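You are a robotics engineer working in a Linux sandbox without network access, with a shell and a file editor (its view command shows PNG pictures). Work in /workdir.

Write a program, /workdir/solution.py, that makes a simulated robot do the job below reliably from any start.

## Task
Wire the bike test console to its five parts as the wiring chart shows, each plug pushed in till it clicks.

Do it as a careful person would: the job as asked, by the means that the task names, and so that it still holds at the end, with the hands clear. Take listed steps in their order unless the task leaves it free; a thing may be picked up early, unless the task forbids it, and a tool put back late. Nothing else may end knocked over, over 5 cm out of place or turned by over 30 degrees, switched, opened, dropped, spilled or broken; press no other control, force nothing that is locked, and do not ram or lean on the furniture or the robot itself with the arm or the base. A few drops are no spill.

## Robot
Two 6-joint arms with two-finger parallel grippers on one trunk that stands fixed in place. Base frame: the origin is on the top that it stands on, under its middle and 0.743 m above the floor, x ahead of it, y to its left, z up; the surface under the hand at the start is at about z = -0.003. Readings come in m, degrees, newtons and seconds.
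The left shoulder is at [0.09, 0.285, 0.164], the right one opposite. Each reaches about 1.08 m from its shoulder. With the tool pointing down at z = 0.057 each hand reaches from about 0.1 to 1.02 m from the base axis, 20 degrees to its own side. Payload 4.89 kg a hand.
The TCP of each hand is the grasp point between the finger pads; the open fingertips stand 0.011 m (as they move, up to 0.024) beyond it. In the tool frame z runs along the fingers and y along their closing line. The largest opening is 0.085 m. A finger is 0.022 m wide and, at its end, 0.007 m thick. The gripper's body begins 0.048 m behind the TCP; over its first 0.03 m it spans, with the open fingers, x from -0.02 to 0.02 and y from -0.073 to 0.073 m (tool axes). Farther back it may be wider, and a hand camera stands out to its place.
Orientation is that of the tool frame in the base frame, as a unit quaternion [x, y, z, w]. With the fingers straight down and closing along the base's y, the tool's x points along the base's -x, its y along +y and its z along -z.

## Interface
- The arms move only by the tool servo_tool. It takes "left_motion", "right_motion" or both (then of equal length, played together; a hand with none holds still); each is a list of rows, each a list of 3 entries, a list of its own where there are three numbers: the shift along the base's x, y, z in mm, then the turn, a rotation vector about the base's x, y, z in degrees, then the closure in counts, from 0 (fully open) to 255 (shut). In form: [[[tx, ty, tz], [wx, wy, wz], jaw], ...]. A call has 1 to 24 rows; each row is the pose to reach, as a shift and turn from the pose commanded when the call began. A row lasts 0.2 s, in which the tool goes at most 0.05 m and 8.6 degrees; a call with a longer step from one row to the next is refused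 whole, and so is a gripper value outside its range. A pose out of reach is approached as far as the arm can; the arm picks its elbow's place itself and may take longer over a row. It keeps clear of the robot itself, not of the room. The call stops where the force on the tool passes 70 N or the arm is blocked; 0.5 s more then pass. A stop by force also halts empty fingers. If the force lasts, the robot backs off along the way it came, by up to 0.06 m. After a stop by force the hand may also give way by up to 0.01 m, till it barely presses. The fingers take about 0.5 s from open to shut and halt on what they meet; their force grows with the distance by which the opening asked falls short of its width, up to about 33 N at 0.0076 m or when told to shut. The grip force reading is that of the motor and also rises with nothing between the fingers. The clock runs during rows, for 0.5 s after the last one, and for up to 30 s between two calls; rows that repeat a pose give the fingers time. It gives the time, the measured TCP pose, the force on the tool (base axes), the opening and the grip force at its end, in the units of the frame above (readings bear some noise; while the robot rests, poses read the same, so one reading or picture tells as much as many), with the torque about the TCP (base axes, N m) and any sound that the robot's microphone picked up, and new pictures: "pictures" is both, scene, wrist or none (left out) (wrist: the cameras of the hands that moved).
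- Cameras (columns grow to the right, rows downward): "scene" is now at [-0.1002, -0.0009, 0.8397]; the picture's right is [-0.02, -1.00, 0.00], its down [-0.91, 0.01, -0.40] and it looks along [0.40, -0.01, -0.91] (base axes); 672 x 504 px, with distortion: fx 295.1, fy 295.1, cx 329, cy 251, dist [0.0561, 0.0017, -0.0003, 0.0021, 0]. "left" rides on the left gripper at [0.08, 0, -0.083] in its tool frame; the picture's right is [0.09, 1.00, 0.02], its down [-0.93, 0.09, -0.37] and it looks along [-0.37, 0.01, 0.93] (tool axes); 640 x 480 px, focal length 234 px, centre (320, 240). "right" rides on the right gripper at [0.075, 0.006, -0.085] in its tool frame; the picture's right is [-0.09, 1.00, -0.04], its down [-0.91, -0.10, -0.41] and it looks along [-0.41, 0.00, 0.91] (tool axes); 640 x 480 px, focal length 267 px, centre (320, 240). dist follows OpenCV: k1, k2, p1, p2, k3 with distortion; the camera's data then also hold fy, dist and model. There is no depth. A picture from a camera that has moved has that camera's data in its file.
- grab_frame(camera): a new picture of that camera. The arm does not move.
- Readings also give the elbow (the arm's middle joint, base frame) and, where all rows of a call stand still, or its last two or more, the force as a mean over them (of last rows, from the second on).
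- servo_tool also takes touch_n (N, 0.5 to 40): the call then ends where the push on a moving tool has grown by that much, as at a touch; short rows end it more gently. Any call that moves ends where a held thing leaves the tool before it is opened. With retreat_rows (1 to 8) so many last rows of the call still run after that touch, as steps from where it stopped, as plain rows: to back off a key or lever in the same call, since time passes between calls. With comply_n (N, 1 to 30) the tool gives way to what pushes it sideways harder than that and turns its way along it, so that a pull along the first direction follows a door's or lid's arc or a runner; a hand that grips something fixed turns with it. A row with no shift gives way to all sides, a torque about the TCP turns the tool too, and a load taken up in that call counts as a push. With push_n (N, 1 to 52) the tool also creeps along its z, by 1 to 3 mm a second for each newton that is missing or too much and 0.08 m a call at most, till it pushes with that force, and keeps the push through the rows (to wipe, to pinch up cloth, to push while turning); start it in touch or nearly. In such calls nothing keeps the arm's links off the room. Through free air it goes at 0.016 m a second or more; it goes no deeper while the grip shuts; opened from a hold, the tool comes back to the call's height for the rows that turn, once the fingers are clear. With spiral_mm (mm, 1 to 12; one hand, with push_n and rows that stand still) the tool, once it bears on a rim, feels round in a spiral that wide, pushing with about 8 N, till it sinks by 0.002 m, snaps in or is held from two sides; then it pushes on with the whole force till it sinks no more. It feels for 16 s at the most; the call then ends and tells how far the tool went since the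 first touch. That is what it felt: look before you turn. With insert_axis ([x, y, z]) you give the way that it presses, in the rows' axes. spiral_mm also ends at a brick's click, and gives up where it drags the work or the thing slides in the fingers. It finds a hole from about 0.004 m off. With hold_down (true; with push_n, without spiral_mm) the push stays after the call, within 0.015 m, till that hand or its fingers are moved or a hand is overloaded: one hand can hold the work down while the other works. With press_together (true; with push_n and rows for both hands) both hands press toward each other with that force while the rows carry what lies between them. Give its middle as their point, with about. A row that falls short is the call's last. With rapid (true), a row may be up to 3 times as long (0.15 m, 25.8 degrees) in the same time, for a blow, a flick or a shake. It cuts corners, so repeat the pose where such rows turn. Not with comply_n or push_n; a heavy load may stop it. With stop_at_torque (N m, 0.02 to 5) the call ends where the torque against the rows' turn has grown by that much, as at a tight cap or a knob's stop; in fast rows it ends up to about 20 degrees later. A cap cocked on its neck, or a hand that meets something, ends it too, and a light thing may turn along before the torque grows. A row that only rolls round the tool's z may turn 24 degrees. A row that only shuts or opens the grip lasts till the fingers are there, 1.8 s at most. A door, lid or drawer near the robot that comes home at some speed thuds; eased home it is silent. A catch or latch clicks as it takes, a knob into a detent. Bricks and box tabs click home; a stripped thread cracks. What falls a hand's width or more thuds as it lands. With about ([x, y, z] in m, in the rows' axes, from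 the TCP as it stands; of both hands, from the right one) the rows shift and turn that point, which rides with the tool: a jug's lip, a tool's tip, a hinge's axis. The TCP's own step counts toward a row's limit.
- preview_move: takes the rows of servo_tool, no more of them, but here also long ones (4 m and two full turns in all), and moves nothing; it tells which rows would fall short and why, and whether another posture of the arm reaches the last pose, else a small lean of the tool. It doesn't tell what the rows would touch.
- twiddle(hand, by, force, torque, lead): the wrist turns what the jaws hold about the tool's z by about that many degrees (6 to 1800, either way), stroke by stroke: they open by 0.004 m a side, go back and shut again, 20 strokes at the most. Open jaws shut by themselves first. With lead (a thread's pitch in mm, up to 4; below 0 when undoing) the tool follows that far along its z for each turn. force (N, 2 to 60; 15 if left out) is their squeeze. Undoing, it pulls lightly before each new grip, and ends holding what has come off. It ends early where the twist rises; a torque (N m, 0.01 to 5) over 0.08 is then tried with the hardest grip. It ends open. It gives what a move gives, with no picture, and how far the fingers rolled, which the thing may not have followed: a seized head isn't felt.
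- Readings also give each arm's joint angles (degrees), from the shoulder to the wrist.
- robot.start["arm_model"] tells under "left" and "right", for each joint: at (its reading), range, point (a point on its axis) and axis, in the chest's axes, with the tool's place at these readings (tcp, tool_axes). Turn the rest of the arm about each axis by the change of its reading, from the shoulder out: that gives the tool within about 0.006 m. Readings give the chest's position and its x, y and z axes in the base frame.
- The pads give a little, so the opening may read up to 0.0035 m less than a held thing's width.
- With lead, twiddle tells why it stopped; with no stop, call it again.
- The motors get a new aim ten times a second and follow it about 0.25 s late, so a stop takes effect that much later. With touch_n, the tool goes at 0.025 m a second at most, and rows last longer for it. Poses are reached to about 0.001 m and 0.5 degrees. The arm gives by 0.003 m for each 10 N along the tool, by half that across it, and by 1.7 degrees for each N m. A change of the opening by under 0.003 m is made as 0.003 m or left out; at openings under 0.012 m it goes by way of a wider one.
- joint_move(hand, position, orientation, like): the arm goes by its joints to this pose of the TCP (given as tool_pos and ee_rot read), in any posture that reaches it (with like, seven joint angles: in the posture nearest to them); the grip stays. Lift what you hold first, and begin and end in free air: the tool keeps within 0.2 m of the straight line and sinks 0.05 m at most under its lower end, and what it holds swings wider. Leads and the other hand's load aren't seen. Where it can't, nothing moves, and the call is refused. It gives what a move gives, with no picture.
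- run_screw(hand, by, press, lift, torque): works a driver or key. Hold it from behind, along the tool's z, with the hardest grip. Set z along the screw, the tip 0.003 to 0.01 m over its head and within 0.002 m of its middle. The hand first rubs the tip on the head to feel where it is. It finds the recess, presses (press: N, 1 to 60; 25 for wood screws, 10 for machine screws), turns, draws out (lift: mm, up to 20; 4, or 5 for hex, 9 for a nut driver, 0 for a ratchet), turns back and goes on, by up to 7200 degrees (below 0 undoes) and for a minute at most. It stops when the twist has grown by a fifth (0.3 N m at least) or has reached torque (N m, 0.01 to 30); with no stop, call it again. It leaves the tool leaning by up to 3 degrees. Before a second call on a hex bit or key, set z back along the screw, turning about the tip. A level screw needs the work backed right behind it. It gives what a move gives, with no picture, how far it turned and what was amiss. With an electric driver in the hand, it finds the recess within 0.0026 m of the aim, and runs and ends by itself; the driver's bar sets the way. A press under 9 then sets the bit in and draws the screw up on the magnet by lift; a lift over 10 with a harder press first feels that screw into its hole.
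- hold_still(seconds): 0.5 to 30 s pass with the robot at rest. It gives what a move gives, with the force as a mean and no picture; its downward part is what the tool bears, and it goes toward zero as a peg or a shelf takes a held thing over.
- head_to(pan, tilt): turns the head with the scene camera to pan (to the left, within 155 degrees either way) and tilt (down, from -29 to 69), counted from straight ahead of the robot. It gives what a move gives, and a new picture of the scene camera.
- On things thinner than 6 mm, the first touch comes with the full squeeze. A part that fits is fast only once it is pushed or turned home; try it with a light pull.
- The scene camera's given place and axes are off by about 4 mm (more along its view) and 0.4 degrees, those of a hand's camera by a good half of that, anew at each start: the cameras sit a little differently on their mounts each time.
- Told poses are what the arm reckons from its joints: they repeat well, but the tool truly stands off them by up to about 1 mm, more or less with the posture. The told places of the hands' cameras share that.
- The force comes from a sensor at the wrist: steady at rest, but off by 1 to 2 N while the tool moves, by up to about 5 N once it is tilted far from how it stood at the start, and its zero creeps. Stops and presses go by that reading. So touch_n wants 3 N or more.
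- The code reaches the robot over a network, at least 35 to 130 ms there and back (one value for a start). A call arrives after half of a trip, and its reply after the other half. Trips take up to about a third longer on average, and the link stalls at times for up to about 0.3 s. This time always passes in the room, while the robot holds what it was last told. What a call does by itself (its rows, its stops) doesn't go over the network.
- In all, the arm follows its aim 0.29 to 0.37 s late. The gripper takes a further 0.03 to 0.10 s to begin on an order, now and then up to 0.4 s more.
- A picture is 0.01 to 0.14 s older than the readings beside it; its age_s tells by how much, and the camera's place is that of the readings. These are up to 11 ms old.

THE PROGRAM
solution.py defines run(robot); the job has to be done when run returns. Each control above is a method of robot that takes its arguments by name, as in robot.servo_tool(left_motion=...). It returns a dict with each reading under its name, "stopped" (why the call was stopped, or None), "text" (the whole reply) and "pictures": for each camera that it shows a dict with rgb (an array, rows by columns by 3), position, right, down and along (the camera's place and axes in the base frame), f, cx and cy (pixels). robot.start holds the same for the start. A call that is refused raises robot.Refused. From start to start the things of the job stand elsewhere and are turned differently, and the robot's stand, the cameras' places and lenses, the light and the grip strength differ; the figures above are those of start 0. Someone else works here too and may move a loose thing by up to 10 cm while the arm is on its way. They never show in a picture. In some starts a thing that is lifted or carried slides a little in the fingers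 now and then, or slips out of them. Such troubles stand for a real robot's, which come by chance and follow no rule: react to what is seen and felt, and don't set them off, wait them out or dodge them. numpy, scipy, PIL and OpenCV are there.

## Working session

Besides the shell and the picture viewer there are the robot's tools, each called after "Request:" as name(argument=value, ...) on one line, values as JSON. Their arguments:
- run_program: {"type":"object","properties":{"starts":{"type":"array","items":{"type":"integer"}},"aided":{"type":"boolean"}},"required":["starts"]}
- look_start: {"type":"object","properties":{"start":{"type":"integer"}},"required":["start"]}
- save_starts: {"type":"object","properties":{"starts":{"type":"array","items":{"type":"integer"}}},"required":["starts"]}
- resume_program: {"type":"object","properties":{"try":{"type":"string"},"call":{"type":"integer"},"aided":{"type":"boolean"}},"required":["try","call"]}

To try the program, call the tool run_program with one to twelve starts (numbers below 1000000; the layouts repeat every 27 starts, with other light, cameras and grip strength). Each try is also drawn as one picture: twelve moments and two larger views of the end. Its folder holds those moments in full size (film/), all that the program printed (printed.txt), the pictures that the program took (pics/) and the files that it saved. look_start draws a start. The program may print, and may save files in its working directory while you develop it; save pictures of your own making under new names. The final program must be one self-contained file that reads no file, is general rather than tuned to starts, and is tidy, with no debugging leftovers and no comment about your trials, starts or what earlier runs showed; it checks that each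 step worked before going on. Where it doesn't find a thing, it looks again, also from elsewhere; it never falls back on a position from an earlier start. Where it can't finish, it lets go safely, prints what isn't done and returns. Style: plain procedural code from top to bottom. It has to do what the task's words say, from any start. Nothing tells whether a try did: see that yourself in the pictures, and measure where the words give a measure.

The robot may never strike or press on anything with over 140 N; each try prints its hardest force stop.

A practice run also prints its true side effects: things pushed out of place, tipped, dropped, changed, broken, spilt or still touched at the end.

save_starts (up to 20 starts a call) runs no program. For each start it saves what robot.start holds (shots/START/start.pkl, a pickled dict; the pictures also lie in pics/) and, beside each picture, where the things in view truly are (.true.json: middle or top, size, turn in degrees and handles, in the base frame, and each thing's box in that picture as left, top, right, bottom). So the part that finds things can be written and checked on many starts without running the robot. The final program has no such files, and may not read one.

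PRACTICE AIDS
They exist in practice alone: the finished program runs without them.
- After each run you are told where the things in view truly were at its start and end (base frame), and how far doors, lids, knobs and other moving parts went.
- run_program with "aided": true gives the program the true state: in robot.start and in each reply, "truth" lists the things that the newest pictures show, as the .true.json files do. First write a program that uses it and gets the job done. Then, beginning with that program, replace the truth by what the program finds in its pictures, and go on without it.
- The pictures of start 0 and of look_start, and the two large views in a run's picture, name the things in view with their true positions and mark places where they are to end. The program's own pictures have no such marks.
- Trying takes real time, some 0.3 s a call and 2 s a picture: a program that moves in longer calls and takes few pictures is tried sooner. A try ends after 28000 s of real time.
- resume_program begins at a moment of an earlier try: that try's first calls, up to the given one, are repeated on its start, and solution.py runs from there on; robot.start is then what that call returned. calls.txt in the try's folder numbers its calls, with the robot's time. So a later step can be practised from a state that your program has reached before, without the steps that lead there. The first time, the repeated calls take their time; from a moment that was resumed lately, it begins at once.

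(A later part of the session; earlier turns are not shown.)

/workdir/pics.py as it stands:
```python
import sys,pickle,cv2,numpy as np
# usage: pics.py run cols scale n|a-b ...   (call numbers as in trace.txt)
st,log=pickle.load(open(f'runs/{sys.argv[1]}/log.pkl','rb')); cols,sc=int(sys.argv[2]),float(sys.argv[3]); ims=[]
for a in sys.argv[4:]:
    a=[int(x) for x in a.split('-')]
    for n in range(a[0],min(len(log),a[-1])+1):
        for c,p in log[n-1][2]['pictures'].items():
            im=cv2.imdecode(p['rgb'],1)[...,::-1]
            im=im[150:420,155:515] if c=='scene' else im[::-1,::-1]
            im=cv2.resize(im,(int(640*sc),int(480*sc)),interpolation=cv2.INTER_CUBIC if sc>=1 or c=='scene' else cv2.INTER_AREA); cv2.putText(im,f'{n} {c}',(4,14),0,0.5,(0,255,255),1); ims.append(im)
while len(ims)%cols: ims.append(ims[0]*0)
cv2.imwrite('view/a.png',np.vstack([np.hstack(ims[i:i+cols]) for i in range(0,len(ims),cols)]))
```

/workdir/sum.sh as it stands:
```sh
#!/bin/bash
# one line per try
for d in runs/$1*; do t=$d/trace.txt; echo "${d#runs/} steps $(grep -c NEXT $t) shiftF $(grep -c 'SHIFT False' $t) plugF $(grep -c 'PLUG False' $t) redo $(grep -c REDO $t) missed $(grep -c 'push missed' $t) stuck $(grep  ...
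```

Request:
run_program(starts=[24,25,26,102,101,98,103,110,115,117])

```text
start 24: the program ran to its end; ended at 768 s after 452 calls; force stops 0; side effects: none; picture: runs/022_start24/film.png
truly, at the start (base frame, m): red lead middle [0.213, 0.319, 0.002]; red plug middle [0.305, 0.351, 0.006], turned -83.0 degrees; red plug middle [0.341, 0.336, 0.006], turned -79.0 degrees; blue lead middle [0.247, 0.11, 0.001]; blue plug middle [0.414, 0.116, 0.006], turned -83.0 degrees; blue plug middle [0.303, 0.028, 0.006], turned -123.0 degrees; yellow lead middle [0.297, -0.335, 0.001]; yellow plug middle [0.354, -0.208, 0.006], turned -56.0 degrees; yellow plug middle [0.401, -0.291, 0.006], turned -41.0 degrees; green lead middle [0.246, 0.211, 0.003]; green plug middle [0.357, 0.215, 0.006], turned -129.0 degrees; green plug middle [0.355, 0.165, 0.006], turned -104.0 degrees; white lead middle [0.229, -0.178, 0.001]; white plug middle [0.289, -0.159, 0.006], turned -115.0 degrees; white plug middle [0.381, -0.181, 0.006], turned -94.0 degrees; wiring chart middle [0.678, -0.076, 0.199], turned -88.0 degrees
truly, at the end (base frame, m): red lead middle [0.349, 0.237, 0.015]; red plug middle [0.449, 0.358, 0.04], turned -89.0 degrees; red plug middle [0.454, 0.113, 0.04], turned -90.0 degrees; blue lead middle [0.339, 0.156, 0.016]; blue plug middle [0.451, 0.238, 0.04], turned -89.0 degrees; blue plug middle [0.455, 0.071, 0.04], turned -89.0 degrees; yellow lead middle [0.345, -0.08, 0.016]; yellow plug middle [0.455, 0.028, 0.04], turned -89.0 degrees; yellow plug middle [0.458, -0.162, 0.04], turned -89.0 degrees; green lead middle [0.349, -0.137, 0.017]; green plug middle [0.456, -0.015, 0.041], turned -89.0 degrees; green plug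 middle [0.46, -0.251, 0.04], turned -90.0 degrees; white lead middle [0.365, -0.203, 0.016]; white plug middle [0.454, -0.057, 0.041], turned -89.0 degrees; white plug middle [0.46, -0.347, 0.04], turned -89.0 degrees
All ten plugs clicked and are seen in their sockets.

start 25: the program ran to its end; ended at 886 s after 501 calls; force stops 0; side effects: none; picture: runs/022_start25/film.png
truly, at the start (base frame, m): red lead middle [0.321, 0.51, 0.002]; red plug middle [0.362, 0.473, 0.006], turned 174.0 degrees; red plug middle [0.389, 0.365, 0.006], turned -157.0 degrees; blue lead middle [0.205, 0.036, 0.002]; blue plug middle [0.269, 0.075, 0.006], turned -96.0 degrees; blue plug middle [0.341, 0.061, 0.006], turned -70.0 degrees; yellow lead middle [0.162, -0.22, 0.002]; yellow plug middle [0.258, -0.182, 0.006], turned -88.0 degrees; yellow plug middle [0.28, -0.209, 0.006], turned -72.0 degrees; green lead middle [0.268, 0.186, 0.002]; green plug middle [0.373, 0.235, 0.006], turned -71.0 degrees; green plug middle [0.375, 0.214, 0.006], turned -68.0 degrees; white lead middle [0.258, -0.002, 0.005]; white plug middle [0.373, 0.05, 0.006], turned -66.0 degrees; white plug middle [0.383, -0.053, 0.006], turned -106.0 degrees; wiring chart middle [0.646, 0.007, 0.196], turned -98.0 degrees
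truly, at the end (base frame, m): red lead middle [0.379, 0.304, 0.016]; red plug middle [0.503, 0.409, 0.039], turned -100.0 degrees; red plug middle [0.458, 0.163, 0.04], turned -101.0 degrees; blue lead middle [0.358, 0.228, 0.017]; blue plug middle [0.481, 0.291, 0.039], turned -101.0 degrees; blue plug middle [0.45, 0.124, 0.04], turned -101.0 degrees; yellow lead middle [0.415, -0.01, 0.05]; yellow plug middle [0.443, 0.085, 0.04], turned -101.0 degrees; yellow plug middle [0.407, -0.102, 0.039], turned 79.0 degrees; green lead middle [0.311, -0.052, 0.016]; green plug middle [0.435, 0.045, 0.04], turned -100.0 degrees; green plug middle [0.39, -0.19, 0.04], turned -101.0 degrees; white lead middle [0.303, -0.12, 0.021]; white plug middle [0.426, 0.006, 0.04], turned -100.0 degrees; white plug middle [0.371, -0.283, 0.04], turned -101.0 degrees
All ten plugs clicked and are seen in their sockets.

start 26: the program ran to its end; ended at 791 s after 459 calls; force stops 0; side effects: none; picture: runs/022_start26/film.png
truly, at the start (base frame, m): red plug middle [0.387, 0.493, 0.002], turned -106.0 degrees; red plug middle [0.339, 0.338, 0.002], turned -119.0 degrees; blue lead middle [0.263, 0.075, -0.002]; blue plug middle [0.386, 0.09, 0.002], turned -82.0 degrees; blue plug middle [0.369, 0.048, 0.002], turned -95.0 degrees; yellow lead middle [0.146, -0.256, -0.002]; yellow plug middle [0.228, -0.219, 0.002], turned -83.0 degrees; yellow plug middle [0.272, -0.217, 0.002], turned -65.0 degrees; green lead middle [0.287, 0.229, -0.002]; green plug middle [0.431, 0.258, 0.002], turned -88.0 degrees; green plug middle [0.371, 0.156, 0.002], turned -94.0 degrees; white lead middle [0.192, -0.144, -0.002]; white plug middle [0.259, -0.077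, 0.002], turned -44.0 degrees; white plug middle [0.336, -0.149, 0.002], turned -94.0 degrees; wiring chart middle [0.668, 0.051, 0.185], turned -96.0 degrees
truly, at the end (base frame, m): red lead middle [0.379, 0.289, 0.012]; red plug middle [0.497, 0.412, 0.036], turned -96.0 degrees; red plug middle [0.471, 0.165, 0.036], turned -97.0 degrees; blue lead middle [0.364, 0.212, 0.013]; blue plug middle [0.484, 0.293, 0.036], turned -96.0 degrees; blue plug middle [0.466, 0.125, 0.036], turned -96.0 degrees; yellow lead middle [0.345, 0.014, 0.015]; yellow plug middle [0.462, 0.084, 0.036], turned -96.0 degrees; yellow plug middle [0.441, -0.105, 0.036], turned -97.0 degrees; green lead middle [0.341, -0.054, 0.011]; green plug middle [0.457, 0.043, 0.036], turned -96.0 degrees; green plug middle [0.431, -0.194, 0.036], turned -96.0 degrees; white lead middle [0.346, -0.131, 0.01]; white plug middle [0.451, 0.003, 0.036], turned -96.0 degrees; white plug middle [0.419, -0.289, 0.036], turned -97.0 degrees
All ten plugs clicked and are seen in their sockets.

start 102: the program ran to its end; ended at 1124 s after 618 calls; force stops 0; side effects: none; picture: runs/022_start102/film.png
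truly, at the start (base frame, m): red lead middle [0.188, 0.259, -0.006]; red plug middle [0.246, 0.319, -0.001], turned -56.0 degrees; red plug middle [0.301, 0.34, -0.001], turned -51.0 degrees; blue lead middle [0.244, 0.044, -0.004]; blue plug middle [0.353, 0.039, -0.001], turned -111.0 degrees; blue plug middle [0.355, -0.018, -0.001], turned -97.0 degrees; yellow lead middle [0.264, -0.34, -0.005]; yellow plug middle [0.375, -0.304, -0.001], turned -83.0 degrees; yellow plug middle [0.38, -0.352, -0.001], turned -84.0 degrees; green lead middle [0.254, 0.105, -0.004]; green plug middle [0.338, 0.209, -0.001], turned -49.0 degrees; green plug middle [0.392, 0.075, -0.001], turned -107.0 degrees; white lead middle [0.239, -0.307, -0.005]; white plug middle [0.316, -0.222, -0.001], turned -54.0 degrees; white plug middle [0.345, -0.26, -0.001], turned -55.0 degrees; wiring chart middle [0.632, -0.044, 0.189], turned -83.0 degrees
truly, at the end (base frame, m): red lead middle [0.318, 0.169, 0.033]; red plug middle [0.39, 0.287, 0.033], turned -84.0 degrees; red plug middle [0.412, 0.041, 0.032], turned -86.0 degrees; blue lead middle [0.295, 0.076, 0.009]; blue plug middle [0.401, 0.168, 0.032], turned -85.0 degrees; blue plug middle [0.416, 0.0, 0.033], turned -85.0 degrees; yellow lead middle [0.38, -0.204, 0.022]; yellow plug middle [0.419, -0.041, 0.033], turned -83.0 degrees; yellow plug middle [0.435, -0.23, 0.033], turned -85.0 degrees; green lead middle [0.393, -0.238, 0.012]; green plug middle [0.443, -0.32, 0.033], turned -85.0 degrees; green plug middle [0.422, -0.082, 0.032], turned -85.0 degrees; white lead middle [0.388, -0.264, 0.015]; white plug middle [0.424, -0.123, 0.032], turned -84.0 degrees; white plug middle [0.449, -0.414, 0.033], turned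 94.0 degrees
All ten plugs clicked and are seen in their sockets.

start 101: the program ran to its end; ended at 2239 s after 1100 calls; force stops 43, the hardest at 120 N; side effects: none; picture: runs/022_start101/film.png
truly, at the start (base frame, m): red lead middle [0.255, 0.268, -0.001]; red plug middle [0.357, 0.295, 0.002], turned -81.0 degrees; red plug middle [0.37, 0.265, 0.003], turned -92.0 degrees; blue lead middle [0.265, 0.022, -0.002]; blue plug middle [0.382, -0.003, 0.002], turned -125.0 degrees; blue plug middle [0.352, -0.074, 0.002], turned -137.0 degrees; yellow lead middle [0.214, -0.258, -0.002]; yellow plug middle [0.362, -0.244, 0.002], turned -93.0 degrees; yellow plug middle [0.28, -0.282, 0.002], turned -62.0 degrees; green lead middle [0.294, 0.196, 0.0]; green plug middle [0.361, 0.173, 0.003], turned -130.0 degrees; green plug middle [0.411, 0.136, 0.002], turned -107.0 degrees; white lead middle [0.247, -0.122, -0.002]; white plug middle [0.317, -0.136, 0.002], turned -125.0 degrees; white plug middle [0.376, -0.195, 0.002], turned -119.0 degrees; wiring chart middle [0.644, -0.084, 0.186], turned -103.0 degrees
truly, at the end (base frame, m): red lead middle [0.45, 0.217, 0.02]; red plug middle [0.511, 0.285, 0.037], turned 61.0 degrees; red plug middle [0.457, 0.129, 0.005], turned 29.0 degrees; blue lead middle [0.432, 0.098, 0.051]; blue plug middle [0.447, 0.004, 0.037], turned 77.0 degrees; blue plug middle [0.484, 0.168, 0.037], turned -103.0 degrees; yellow lead middle [0.323, -0.084, 0.02]; yellow plug middle [0.438, -0.037, 0.037], turned -103.0 degrees; yellow plug middle [0.396, -0.222, 0.037], turned -103.0 degrees; green lead middle [0.327, -0.143, 0.015]; green plug middle [0.428, -0.078, 0.037], turned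 -103.0 degrees; green plug middle [0.375, -0.309, 0.037], turned -105.0 degrees; white lead middle [0.307, -0.228, 0.011]; white plug middle [0.416, -0.119, 0.037], turned -100.0 degrees; white plug middle [0.353, -0.402, 0.037], turned -104.0 degrees
Not done: the red lead is not home in the console.

start 98: the program ran to its end; ended at 1143 s after 672 calls; force stops 0; side effects: none; picture: runs/022_start98/film.png
truly, at the start (base frame, m): red lead middle [0.029, 0.213, 0.002]; red plug middle [0.145, 0.263, 0.006], turned -106.0 degrees; red plug middle [0.142, 0.179, 0.006], turned -87.0 degrees; blue lead middle [0.209, -0.026, 0.002]; blue plug middle [0.282, 0.089, 0.006], turned -53.0 degrees; blue plug middle [0.347, -0.037, 0.006], turned -78.0 degrees; yellow lead middle [0.236, -0.415, 0.002]; yellow plug middle [0.356, -0.356, 0.006], turned -65.0 degrees; yellow plug middle [0.341, -0.418, 0.006], turned -75.0 degrees; green lead middle [0.212, 0.1, 0.003]; green plug middle [0.284, 0.205, 0.006], turned -54.0 degrees; green plug middle [0.336, 0.119, 0.006], turned -47.0 degrees; white lead middle [0.232, -0.224, 0.002]; white plug middle [0.271, -0.131, 0.006], turned -80.0 degrees; white plug middle [0.365, -0.181, 0.006], turned -57.0 degrees; wiring chart middle [0.621, 0.026, 0.212], turned -79.0 degrees
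truly, at the end (base frame, m): red lead middle [0.271, 0.141, 0.015]; red plug middle [0.343, 0.293, 0.04], turned -77.0 degrees; red plug middle [0.397, 0.049, 0.04], turned -78.0 degrees; blue lead middle [0.278, 0.066, 0.017]; blue plug middle [0.369, 0.176, 0.04], turned -77.0 degrees; blue plug middle [0.406, 0.01, 0.04], turned -78.0 degrees; yellow lead middle [0.329, -0.145, 0.017]; yellow plug middle [0.415, -0.029, 0.04], turned -77.0 degrees; yellow plug middle [0.455, -0.215, 0.04], turned -78.0 degrees; green lead middle [0.344, -0.204, 0.015]; green plug middle [0.423, -0.069, 0.039], turned -77.0 degrees; green plug middle [0.474, -0.303, 0.04], turned -78.0 degrees; white lead middle [0.376, -0.244, 0.027]; white plug middle [0.43, -0.108, 0.039], turned -77.0 degrees; white plug middle [0.492, -0.396, 0.039], turned -79.0 degrees
All ten plugs clicked and are seen in their sockets.

start 103: the program ran to its end; ended at 1547 s after 906 calls; force stops 0; side effects: none; picture: runs/022_start103/film.png
truly, at the start (base frame, m): red lead middle [0.398, 0.358, 0.001]; red plug middle [0.476, 0.292, 0.005], turned -159.0 degrees; red plug middle [0.46, 0.251, 0.005], turned -134.0 degrees; blue lead middle [0.244, -0.045, 0.001]; blue plug middle [0.357, -0.011, 0.005], turned -86.0 degrees; blue plug middle [0.362, -0.06, 0.005], turned -86.0 degrees; yellow lead middle [0.164, -0.185, 0.002]; yellow plug middle [0.273, -0.229, 0.005], turned -124.0 degrees; yellow plug middle [0.246, -0.268, 0.005], turned -125.0 degrees; green lead middle [0.308, 0.191, 0.001]; green plug middle [0.448, 0.216, 0.005], turned -86.0 degrees; green plug middle [0.39, 0.172, 0.005], turned -76.0 degrees; white lead middle [0.198, -0.094, 0.003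]; white plug middle [0.315, -0.125, 0.005], turned -114.0 degrees; white plug middle [0.286, -0.163, 0.006], turned -118.0 degrees; wiring chart middle [0.653, -0.034, 0.205], turned -103.0 degrees
truly, at the end (base frame, m): red lead middle [0.385, 0.247, 0.017]; red plug middle [0.507, 0.328, 0.039], turned -101.0 degrees; red plug middle [0.457, 0.086, 0.039], turned -102.0 degrees; blue lead middle [0.357, 0.119, 0.016]; blue plug middle [0.483, 0.211, 0.039], turned -101.0 degrees; blue plug middle [0.449, 0.046, 0.039], turned -101.0 degrees; yellow lead middle [0.31, -0.08, 0.014]; yellow plug middle [0.44, 0.005, 0.039], turned -102.0 degrees; yellow plug middle [0.402, -0.181, 0.039], turned -102.0 degrees; green lead middle [0.305, -0.129, 0.014]; green plug middle [0.432, -0.036, 0.039], turned -100.0 degrees; green plug middle [0.383, -0.269, 0.039], turned -102.0 degrees; white lead middle [0.314, -0.22, 0.038]; white plug middle [0.421, -0.076, 0.04], turned 79.0 degrees; white plug middle [0.363, -0.362, 0.039], turned -101.0 degrees
All ten plugs clicked and are seen in their sockets.

start 110: the program ran to its end; ended at 918 s after 509 calls; force stops 0; side effects: none; picture: runs/022_start110/film.png
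truly, at the start (base frame, m): red lead middle [0.329, 0.453, 0.0]; red plug middle [0.448, 0.392, 0.004], turned -118.0 degrees; red plug middle [0.389, 0.368, 0.004], turned -145.0 degrees; blue lead middle [0.307, 0.04, 0.0]; blue plug middle [0.443, 0.017, 0.004], turned -113.0 degrees; blue plug middle [0.395, -0.007, 0.004], turned -126.0 degrees; yellow lead middle [0.251, -0.252, 0.0]; yellow plug middle [0.361, -0.206, 0.004], turned -65.0 degrees; yellow plug middle [0.371, -0.281, 0.004], turned -110.0 degrees; green lead middle [0.282, 0.253, 0.0]; green plug middle [0.416, 0.201, 0.004], turned -138.0 degrees; green plug middle [0.33, 0.163, 0.004], turned -123.0 degrees; white lead middle [0.248, -0.079, 0.0]; white plug middle [0.392, -0.078, 0.004], turned -97.0 degrees; white plug middle [0.321, -0.115, 0.004], turned -87.0 degrees; wiring chart middle [0.692, 0.085, 0.196], turned -93.0 degrees
truly, at the end (base frame, m): red lead middle [0.376, 0.241, 0.014]; red plug middle [0.491, 0.357, 0.038], turned -93.0 degrees; red plug middle [0.474, 0.112, 0.038], turned -95.0 degrees; blue lead middle [0.365, 0.136, 0.016]; blue plug middle [0.483, 0.238, 0.038], turned -94.0 degrees; blue plug middle [0.471, 0.07, 0.038], turned -94.0 degrees; yellow lead middle [0.352, -0.058, 0.013]; yellow plug middle [0.468, 0.028, 0.038], turned -94.0 degrees; yellow plug middle [0.455, -0.161, 0.038], turned -94.0 degrees; green lead middle [0.352, -0.125, 0.013]; green plug middle [0.465, -0.014, 0.038], turned -94.0 degrees; green plug middle [0.448, -0.251, 0.038], turned -94.0 degrees; white lead middle [0.357, -0.194, 0.016]; white plug middle [0.46, -0.056, 0.038], turned -93.0 degrees; white plug middle [0.44, -0.346, 0.038], turned -95.0 degrees
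All ten plugs clicked and are seen in their sockets.

start 115: the program ran to its end; ended at 883 s after 503 calls; force stops 0; side effects: none; picture: runs/022_start115/film.png
truly, at the start (base frame, m): red lead middle [0.272, 0.401, -0.002]; red plug middle [0.408, 0.382, 0.002], turned -114.0 degrees; red plug middle [0.341, 0.362, 0.002], turned -66.0 degrees; blue lead middle [0.269, 0.066, -0.002]; blue plug middle [0.395, 0.057, 0.002], turned -83.0 degrees; blue plug middle [0.352, -0.014, 0.002], turned -98.0 degrees; yellow lead middle [0.216, -0.274, -0.002]; yellow plug middle [0.337, -0.229, 0.002], turned -76.0 degrees; yellow plug middle [0.332, -0.334, 0.002], turned -110.0 degrees; green lead middle [0.276, 0.237, -0.002]; green plug middle [0.38, 0.285, 0.002], turned -76.0 degrees; green plug middle [0.409, 0.198, 0.002], turned -99.0 degrees; white lead middle [0.15, -0.089, -0.002]; white plug middle [0.259, -0.017, 0.002], turned -78.0 degrees; white plug middle [0.26, -0.123, 0.002], turned -50.0 degrees; wiring chart middle [0.644, -0.047, 0.198], turned -106.0 degrees
truly, at the end (base frame, m): red lead middle [0.398, 0.261, 0.015]; red plug middle [0.526, 0.382, 0.036], turned -103.0 degrees; red plug middle [0.468, 0.143, 0.036], turned -103.0 degrees; blue lead middle [0.372, 0.233, 0.012]; blue plug middle [0.498, 0.266, 0.036], turned -104.0 degrees; blue plug middle [0.458, 0.102, 0.037], turned -104.0 degrees; yellow lead middle [0.319, 0.001, 0.011]; yellow plug middle [0.448, 0.061, 0.036], turned -103.0 degrees; yellow plug middle [0.403, -0.123, 0.036], turned -104.0 degrees; green lead middle [0.31, -0.084, 0.012]; green plug middle [0.437, 0.021, 0.036], turned -103.0 degrees; green plug middle [0.381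, -0.21, 0.036], turned -104.0 degrees; white lead middle [0.3, -0.134, 0.015]; white plug middle [0.426, -0.02, 0.037], turned -102.0 degrees; white plug middle [0.357, -0.302, 0.036], turned -105.0 degrees
All ten plugs clicked and are seen in their sockets.

start 117: the program ran to its end; ended at 876 s after 490 calls; force stops 0; side effects: none; picture: runs/022_start117/film.png
truly, at the start (base frame, m): red lead middle [0.269, 0.442, 0.0]; red plug middle [0.348, 0.438, 0.003], turned -110.0 degrees; red plug middle [0.378, 0.361, 0.004], turned -161.0 degrees; blue lead middle [0.255, 0.081, -0.001]; blue plug middle [0.402, 0.001, 0.003], turned -112.0 degrees; blue plug middle [0.282, 0.034, 0.003], turned -116.0 degrees; yellow lead middle [0.222, -0.112, 0.0]; yellow plug middle [0.314, -0.184, 0.004], turned -138.0 degrees; yellow plug middle [0.277, -0.216, 0.003], turned -142.0 degrees; green lead middle [0.315, 0.255, -0.001]; green plug middle [0.438, 0.17, 0.003], turned -124.0 degrees; green plug middle [0.359, 0.198, 0.003], turned -119.0 degrees; white lead middle [0.246, -0.098, 0.0]; white plug middle [0.36, -0.103, 0.003], turned -105.0 degrees; white plug middle [0.348, -0.149, 0.003], turned -104.0 degrees; wiring chart middle [0.649, 0.032, 0.19], turned -102.0 degrees
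truly, at the end (base frame, m): red lead middle [0.413, 0.279, 0.033]; red plug middle [0.464, 0.145, 0.036], turned -103.0 degrees; red plug middle [0.519, 0.39, 0.036], turned -103.0 degrees; blue lead middle [0.363, 0.212, 0.014]; blue plug middle [0.492, 0.273, 0.036], turned -103.0 degrees; blue plug middle [0.455, 0.106, 0.037], turned -103.0 degrees; yellow lead middle [0.329, 0.023, 0.012]; yellow plug middle [0.446, 0.068, 0.036], turned -103.0 degrees; yellow plug middle [0.404, -0.117, 0.036], turned -103.0 degrees; green lead middle [0.315, -0.044, 0.014]; green plug middle [0.437, 0.029, 0.036], turned -103.0 degrees; green plug middle [0.384, -0.205, 0.036], turned -103.0 degrees; white lead middle [0.307, -0.134, 0.011]; white plug middle [0.427, -0.01, 0.036], turned -102.0 degrees; white plug middle [0.361, -0.297, 0.037], turned -104.0 degrees
All ten plugs clicked and are seen in their sockets.
```

```bash
cd /workdir && ./sum.sh 022; cat tr.sh; grep -v -E "hover|look|take True|held True|push clicked|mount|sockets" runs/022_start101/trace.txt | cut -c1-170 | head -120
```

```text
022_start101 steps 55 shiftF 37 plugF 1 redo 8 missed 1 stuck 0 pickF 0 slip 1 limit 43 blocked 0 sounds  8 heard: pop 1 heard: thud 
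022_start102 steps 22 shiftF 2 plugF 1 redo 0 missed 0 stuck 0 pickF 0 slip 0 limit 0 blocked 0 sounds 
022_start103 steps 33 shiftF 5 plugF 1 redo 2 missed 0 stuck 0 pickF 2 slip 0 limit 0 blocked 0 sounds  1 heard: pop 
022_start110 steps 16 shiftF 0 plugF 0 redo 0 missed 2 stuck 0 pickF 0 slip 0 limit 0 blocked 0 sounds 
022_start115 steps 16 shiftF 0 plugF 0 redo 0 missed 0 stuck 0 pickF 0 slip 1 limit 0 blocked 0 sounds 
022_start117 steps 16 shiftF 0 plugF 0 redo 0 missed 0 stuck 0 pickF 0 slip 0 limit 0 blocked 0 sounds 
022_start24 steps 13 shiftF 0 plugF 0 redo 0 missed 2 stuck 0 pickF 0 slip 1 limit 0 blocked 0 sounds 
022_start25 steps 16 shiftF 0 plugF 0 redo 0 missed 1 stuck 0 pickF 0 slip 0 limit 0 blocked 0 sounds 
022_start26 steps 14 shiftF 0 plugF 0 redo 0 missed 0 stuck 0 pickF 0 slip 0 limit 0 blocked 0 sounds 
022_start98 steps 21 shiftF 1 plugF 1 redo 0 missed 0 stuck 0 pickF 1 slip 0 limit 0 blocked 0 sounds 
#!/bin/bash
awk -F'[][ ]' -v a=${2:-0} -v b=${3:-9999} '$2>=a && $2<=b' runs/$1/trace.txt | grep -E "${4:-NEXT|!!|PLUG False|SHIFT|REDO|seats|no room|push (missed|stuck)|failed|held False|SLIP}" | sed -e 's/servo_tool stopped in row//; s/the force on the tool//; s/by as much as was asked.*//; s/(the readings[^)]*)//' | cut -c1-${W:-130}
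[3 t0] rail [450.4 -36.2   0.0 -13.0   0.0   0.0] 0.97
[19 t44] NEXT red [-144, 282, 13] -> 0 left  0.0
[21 t52]   no room [ 7.4 -0.0  0.0]
[35 t79]   SHIFT True  to [-101, 277, 3]
[40 t82] NEXT red [-162, 308, 28] -> 5 left  0.0
[70 t133]   PLUG True
[75 t136] NEXT yellow [-36, -222, 5] -> 2 right  1.2
[104 t192]   PLUG True
[109 t195] NEXT green [-78, 164, -10] -> 8 right  1.5
[140 t263]   PLUG True
[149 t266] NEXT white [-34, -170, -17] -> 9 right  1.9
[185 t320]   PLUG True
[188 t324] NEXT white [-24, -104, 13] -> 4 right  1.9
[190 t331]   no room [ 3.2 -0.0 -0.0]
[194 t336]   !! servo_tool stopped in row 12 (right hand): the force on the tool changed by as much as was asked; the commanded pose now lies on the row's line, as far al
[200 t358]   SHIFT True goal to [-140, -86, -17]
[205 t361] NEXT white [-62, -76, 35] -> 4 right  2.6
[207 t368]   no room [ 5.0 -0.0 -0.0]
[214 t374]   !! servo_tool stopped in row 12 (right hand): the force on the tool changed by as much as was asked; the commanded pose now lies on the row's line, as far al
[220 t393]   SHIFT True  to [-110, -117, 1]
[225 t396] NEXT white [-50, -108, 13] -> 4 right  1.9
[253 t443]   PLUG True
[258 t447] NEXT green [-56, 82, 50] -> 3 right  4.1
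[260 t454]   no room [ 9.9 -0.0 27.5]
[264 t461]   !! servo_tool stopped in row 10 (right hand): the force on the tool changed by as much as was asked; the commanded pose now lies on the row's line, as far al
[269 t476]   SHIFT False goal to [-75, 41, 72]
[274 t479] NEXT yellow [-98, -256, -62] -> 7 right  6.0
[276 t486]   no room [ 5.9 -0.0 -0.0]
[283 t492]   !! servo_tool stopped in row 12 (right hand): the force on the tool changed by as much as was asked; the commanded pose now lies on the row's line, as far al
[289 t512]   SHIFT True  to [-151, -227, -45]
[294 t515] NEXT yellow [-124, -278, -70] -> 7 right  5.3
[322 t566]   PLUG True
[327 t569] NEXT green [-66, 86, 73] -> 3 right  2.2
[329 t577]   no room [ 9.6 -0.0 21.2]
[345 t611]   SHIFT True  to [-188, 17, 127]
[350 t616] NEXT red [-72, 20, -2] -> 0 left  0.7
[352 t623]   no room [ 13.0 -16.8  26.4]
[366 t652]   SHIFT True  to [-78, 56, 21]
[372 t655] NEXT blue [-92, -16, -47] -> 6 left DRAW 2.0
[374 t662]   no room [ 5.6 -0.0  0.0]
[382 t669]   !! servo_tool stopped in row 11 (left hand): the force on the tool changed by as much as was asked; the commanded pose now lies on the row's line, as far alo
[390 t694]   SHIFT True  to [-120, -64, -90]
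[395 t698] NEXT green [-130, 32, 163] -> 3 right  3.7
[424 t753]   PLUG True
[427 t756] NEXT red [-28, -68, -115] -> 0 right  0.0
[433 t770]   !! servo_tool stopped in row 12 (right hand): the force on the tool changed by as much as was asked; the commanded pose now lies on the row's line, as far al
[440 t796]   SHIFT True goal to [-65, 195, -92]
[443 t801] NEXT red [-20, 142, -107] -> 0 left  0.0
[445 t807]   SHIFT False goal to [-37, 204, 0]
[451 t811] NEXT blue [-86, -52, -32] -> 6 left DRAW 0.5
[453 t818]   no room [6.8 0.0 0.0]
[461 t825]   !! servo_tool stopped in row 12 (left hand): the force on the tool changed by as much as was asked; the commanded pose now lies on the row's line, as far alo
[468 t850]   SHIFT True  to [-273, 110, -72]
[483 t854] NEXT blue [-168, 24, 163] -> 6 right DRAW 0.5
[517 t932]   PLUG True
[522 t936] NEXT blue [-106, 34, -85] -> 1 left  0.4
[545 t987]   PLUG False
[550 t991] NEXT blue [-84, 58, -70] -> 1 left  0.4
[578 t1038]   PLUG True
[581 t1042] NEXT red [-22, 138, -115] -> 0 left  0.7
[585 t1049] NEXT red [-22, 138, -115] -> 0 right  0.0
[588 t1062] seats left {5: 0.2}
[597 t1076]   !! servo_tool None ['heard: pop']
[616 t1118]   PLUG True
[617 t1122] REDO red
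[618 t1126] seats left {1: 0.6, 2: 0.6, 3: 0.6, 4: 0.7}
[620 t1134] seats left {5: 0.3, 6: -0.0}
[622 t1141] seats right {7: -0.0, 8: 0.3, 9: 0.1}
[625 t1144] NEXT red [-22, 126, -107] -> 0 left  0.0
[631 t1156]   !! servo_tool stopped in row 12 (left hand): the force on the tool changed by as much as was asked; the commanded pose now lies on the row's line, as far al
[636 t1171]   SHIFT False goal to [-88, 191, 1]
[637 t1171]   !! servo_tool stopped in row 5 (left hand): the force on the tool passed its limit at 117 N (the readings are from after the stop); the commanded pose is no
[638 t1174]   !! servo_tool stopped in row 4 (left hand): the force on the tool passed its limit at 98 N (the readings are from after the stop); the commanded pose is now
[639 t1176]   !! servo_tool stopped in row 3 (left hand): the force on the tool passed its limit at 94 N (the readings are from after the stop); the commanded pose is now
[640 t1178]   !! servo_tool stopped in row 4 (left hand): the force on the tool passed its limit at 94 N (the readings are from after the stop); the commanded pose is now
[641 t1180]   !! servo_tool stopped in row 4 (left hand): the force on the tool passed its limit at 85 N (the readings are from after the stop); the commanded pose is now
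[642 t1182]   !! servo_tool stopped in row 3 (left hand): the force on the tool passed its limit at 105 N (the readings are from after the stop); the commanded pose is no
[644 t1183]   !! servo_tool stopped in row 10 (left hand): the force on the tool passed its limit at 94 N (the readings are from after the stop); the commanded pose is no
[645 t1189]   !! servo_tool stopped in row 4 (left hand): the force on the tool passed its limit at 101 N (the readings are from after the stop); the commanded pose is no
[646 t1191]   !! servo_tool stopped in row 5 (left hand): the force on the tool passed its limit at 98 N (the readings are from after the stop); the commanded pose is now
[647 t1193]   !! servo_tool stopped in row 3 (left hand): the force on the tool passed its limit at 107 N (the readings are from after the stop); the commanded pose is no
[648 t1195]   !! servo_tool stopped in row 4 (left hand): the force on the tool passed its limit at 84 N (the readings are from after the stop); the commanded pose is now
[649 t1197]   !! servo_tool stopped in row 4 (left hand): the force on the tool passed its limit at 96 N (the readings are from after the stop); the commanded pose is now
[650 t1200]   !! servo_tool stopped in row 3 (left hand): the force on the tool passed its limit at 108 N (the readings are from after the stop); the commanded pose is no
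[655 t1213]   no room [9.3 0.0 0.0]
[657 t1221]   SHIFT False goal to [-34, 429, 25]
[658 t1221]   !! servo_tool stopped in row 9 (left hand): the force on the tool passed its limit at 117 N (the readings are from after the stop); the commanded pose is no
[659 t1224]   !! servo_tool stopped in row 4 (left hand): the force on the tool passed its limit at 118 N (the readings are from after the stop); the commanded pose is no
[660 t1226]   !! servo_tool stopped in row 4 (left hand): the force on the tool passed its limit at 110 N (the readings are from after the stop); the commanded pose is no
[661 t1229]   !! servo_tool stopped in row 4 (left hand): the force on the tool passed its limit at 96 N (the readings are from after the stop); the commanded pose is now
[662 t1231]   !! servo_tool stopped in row 4 (left hand): the force on the tool passed its limit at 111 N (the readings are from after the stop); the commanded pose is no
[663 t1233]   !! servo_tool stopped in row 4 (left hand): the force on the tool passed its limit at 99 N (the readings are from after the stop); the commanded pose is now
[665 t1235]   !! servo_tool stopped in row 8 (left hand): the force on the tool passed its limit at 98 N (the readings are from after the stop); the commanded pose is now
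[666 t1240]   !! servo_tool stopped in row 4 (left hand): the force on the tool passed its limit at 102 N (the readings are from after the stop); the commanded pose is no
[667 t1243]   !! servo_tool stopped in row 4 (left hand): the force on the tool passed its limit at 101 N (the readings are from after the stop); the commanded pose is no
[668 t1245]   !! servo_tool stopped in row 3 (left hand): the force on the tool passed its limit at 102 N (the readings are from after the stop); the commanded pose is no
[669 t1247]   !! servo_tool stopped in row 4 (left hand): the force on the tool passed its limit at 86 N (the readings are from after the stop); the commanded pose is now
[670 t1249]   !! servo_tool stopped in row 4 (left hand): the force on the tool passed its limit at 107 N (the readings are from after the stop); the commanded pose is no
[671 t1251]   !! servo_tool stopped in row 4 (left hand): the force on the tool passed its limit at 86 N (the readings are from after the stop); the commanded pose is now
[673 t1252]   !! servo_tool stopped in row 8 (left hand): the force on the tool passed its limit at 89 N (the readings are from after the stop); the commanded pose is now
[676 t1262]   no room [ 8.5  0.0 25.9]
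[678 t1265]   SHIFT False goal to [-65, 151, 16]
[679 t1265]   !! servo_tool stopped in row 8 (left hand): the force on the tool passed its limit at 86 N (the readings are from after the stop); the commanded pose is now
[680 t1268]   !! servo_tool stopped in row 4 (left hand): the force on the tool passed its limit at 84 N (the readings are from after the stop); the commanded pose is now
[681 t1270]   !! servo_tool stopped in row 3 (left hand): the force on the tool passed its limit at 84 N (the readings are from after the stop); the commanded pose is now
[684 t1279] seats left {5: 3.0}
[692 t1292]   !! servo_tool None ['heard: pop']
[710 t1334]   PLUG True
[711 t1334]   !! servo_tool stopped in row 7 (left hand): the force on the tool passed its limit at 105 N (the readings are from after the stop); the commanded pose is no
[712 t1337]   !! servo_tool stopped in row 4 (left hand): the force on the tool passed its limit at 84 N (the readings are from after the stop); the commanded pose is now
[713 t1339]   !! servo_tool stopped in row 4 (left hand): the force on the tool passed its limit at 94 N (the readings are from after the stop); the commanded pose is now
[713 t1341] REDO red
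[714 t1341]   !! servo_tool stopped in row 10 (left hand): the force on the tool passed its limit at 101 N (the readings are from after the stop); the commanded pose is n
[714 t1347] seats left {1: 1.3, 2: 1.4, 3: 1.3, 4: -0.0}
[715 t1347]   !! servo_tool stopped in row 4 (left hand): the force on the tool passed its limit at 97 N (the readings are from after the stop); the commanded pose is now
[716 t1349]   !! servo_tool stopped in row 5 (left hand): the force on the tool passed its limit at 100 N (the readings are from after the stop); the commanded pose is no
[717 t1351]   !! servo_tool stopped in row 4 (left hand): the force on the tool passed its limit at 103 N (the readings are from after the stop); the commanded pose is no
[718 t1356] seats left {5: 0.6, 6: 0.2}
[719 t1356]   !! servo_tool stopped in row 6 (left hand): the force on the tool passed its limit at 92 N (the readings are from after the stop); the commanded pose is now
[720 t1358]   !! servo_tool stopped in row 4 (left hand): the force on the tool passed its limit at 120 N (the readings are from after the stop); the commanded pose is no
```

```bash
cd /workdir && python3 pics.py 022_start101 5 0.55 345-372 425-450 578-690 && cat calls.py | head -20 && python3 calls.py 022_start101 628-640
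```

```text
import pickle,sys,re
st,log=pickle.load(open(f'/workdir/runs/{sys.argv[1]}/log.pkl','rb'))
for a in sys.argv[2:]:
  a=[int(x) for x in a.split('-')]
  for i in range(a[0],a[-1]+1):
    n,k,q=log[i-1]
    if n!='servo_tool': continue
    h='left' if 'left_motion' in k else 'right'; m=k[h+'_motion']
    ex=[l[:170] for l in q['text'].split('\n') if not re.match(r'(left|right)_|chest|head|clock|.*joints allow|picture',l)]
    print(i,h[0],len(m),[round(x,1) for x in m[-1][0]],q[h+'_tool_pos'],q[h+'_contact_force'],q[h+'_moment'],round(q[h+'_finger_gap']*1000,1),*ex[:2])
629 l 6 [-24.2, 37.4, -30.5] [0.4022, 0.1669, 0.0753] [-0.8, -0.8, -0.5] [0.1, -0.12, 0.0] 30.1
630 l 8 [0.0, 0.0, -35.0] [0.4022, 0.1669, 0.0404] [-0.4, -0.7, 0.0] [0.1, -0.05, 0.02] 14.1
631 l 12 [0.0, 0.0, -23.0] [0.402, 0.1666, 0.0197] [-0.2, -0.5, 1.3] [0.07, -0.06, 0.01] 14.1 stopped in row 12 (left hand): the force on the tool changed by as much as was asked; the commanded pose now lies on the row's line, as far along as the tool got
632 l 1 [0.4, 0.5, 0.8] [0.4023, 0.168, 0.0208] [-0.2, -0.8, -0.2] [0.11, -0.02, -0.02] 14.1
633 l 1 [0.0, 0.0, 0.0] [0.4023, 0.1679, 0.0208] [-0.1, -0.8, -0.4] [0.11, -0.01, -0.03] 0.3
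634 l 1 [0.0, 0.0, 2.0] [0.402, 0.168, 0.0228] [-0.4, -0.3, -0.7] [0.03, -0.08, -0.03] 0.3
635 l 1 [0.0, 0.0, 0.0] [0.4021, 0.168, 0.0228] [-0.4, -0.3, -0.5] [0.03, -0.07, -0.02] 18.4
636 l 24 [0.0, 0.0, 187.5] [0.4023, 0.1684, 0.2095] [0.2, 0.5, -2.8] [0.0, -0.08, -0.06] 18.4
637 l 12 [-102.4, 12.9, 410.0] [0.3899, 0.1822, 0.2571] [10.9, 9.9, -26.3] [-0.51, -0.2, -0.33] 19.5 stops so far: 1, the hardest at 117 N stopped in row 5 (left hand): the force on the tool passed its limit at 117 N (the readings are from after the stop); the commanded pose is now the measured one
638 l 11 [-89.9, -2.2, 362.9] [0.3882, 0.1921, 0.2631] [13.0, 10.7, -31.8] [-0.67, -0.28, -0.38] 19.5 stops so far: 2, the hardest at 117 N stopped in row 4 (left hand): the force on the tool passed its limit at 98 N (the readings are from after the stop); the commanded pose is now the measured one
639 l 10 [-88.2, -12.1, 356.9] [0.3926, 0.1988, 0.2683] [12.1, 9.5, -33.2] [-0.64, -0.38, -0.34] 19.5 stops so far: 3, the hardest at 117 N stopped in row 3 (left hand): the force on the tool passed its limit at 94 N (the readings are from after the stop); the commanded pose is now the measured one
640 l 11 [-92.6, -18.8, 351.7] [0.3911, 0.2044, 0.27] [13.3, 9.3, -34.4] [-0.69, -0.33, -0.37] 19.5 stops so far: 4, the hardest at 117 N stopped in row 4 (left hand): the force on the tool passed its limit at 94 N (the readings are from after the stop); the commanded pose is now the measured one
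```

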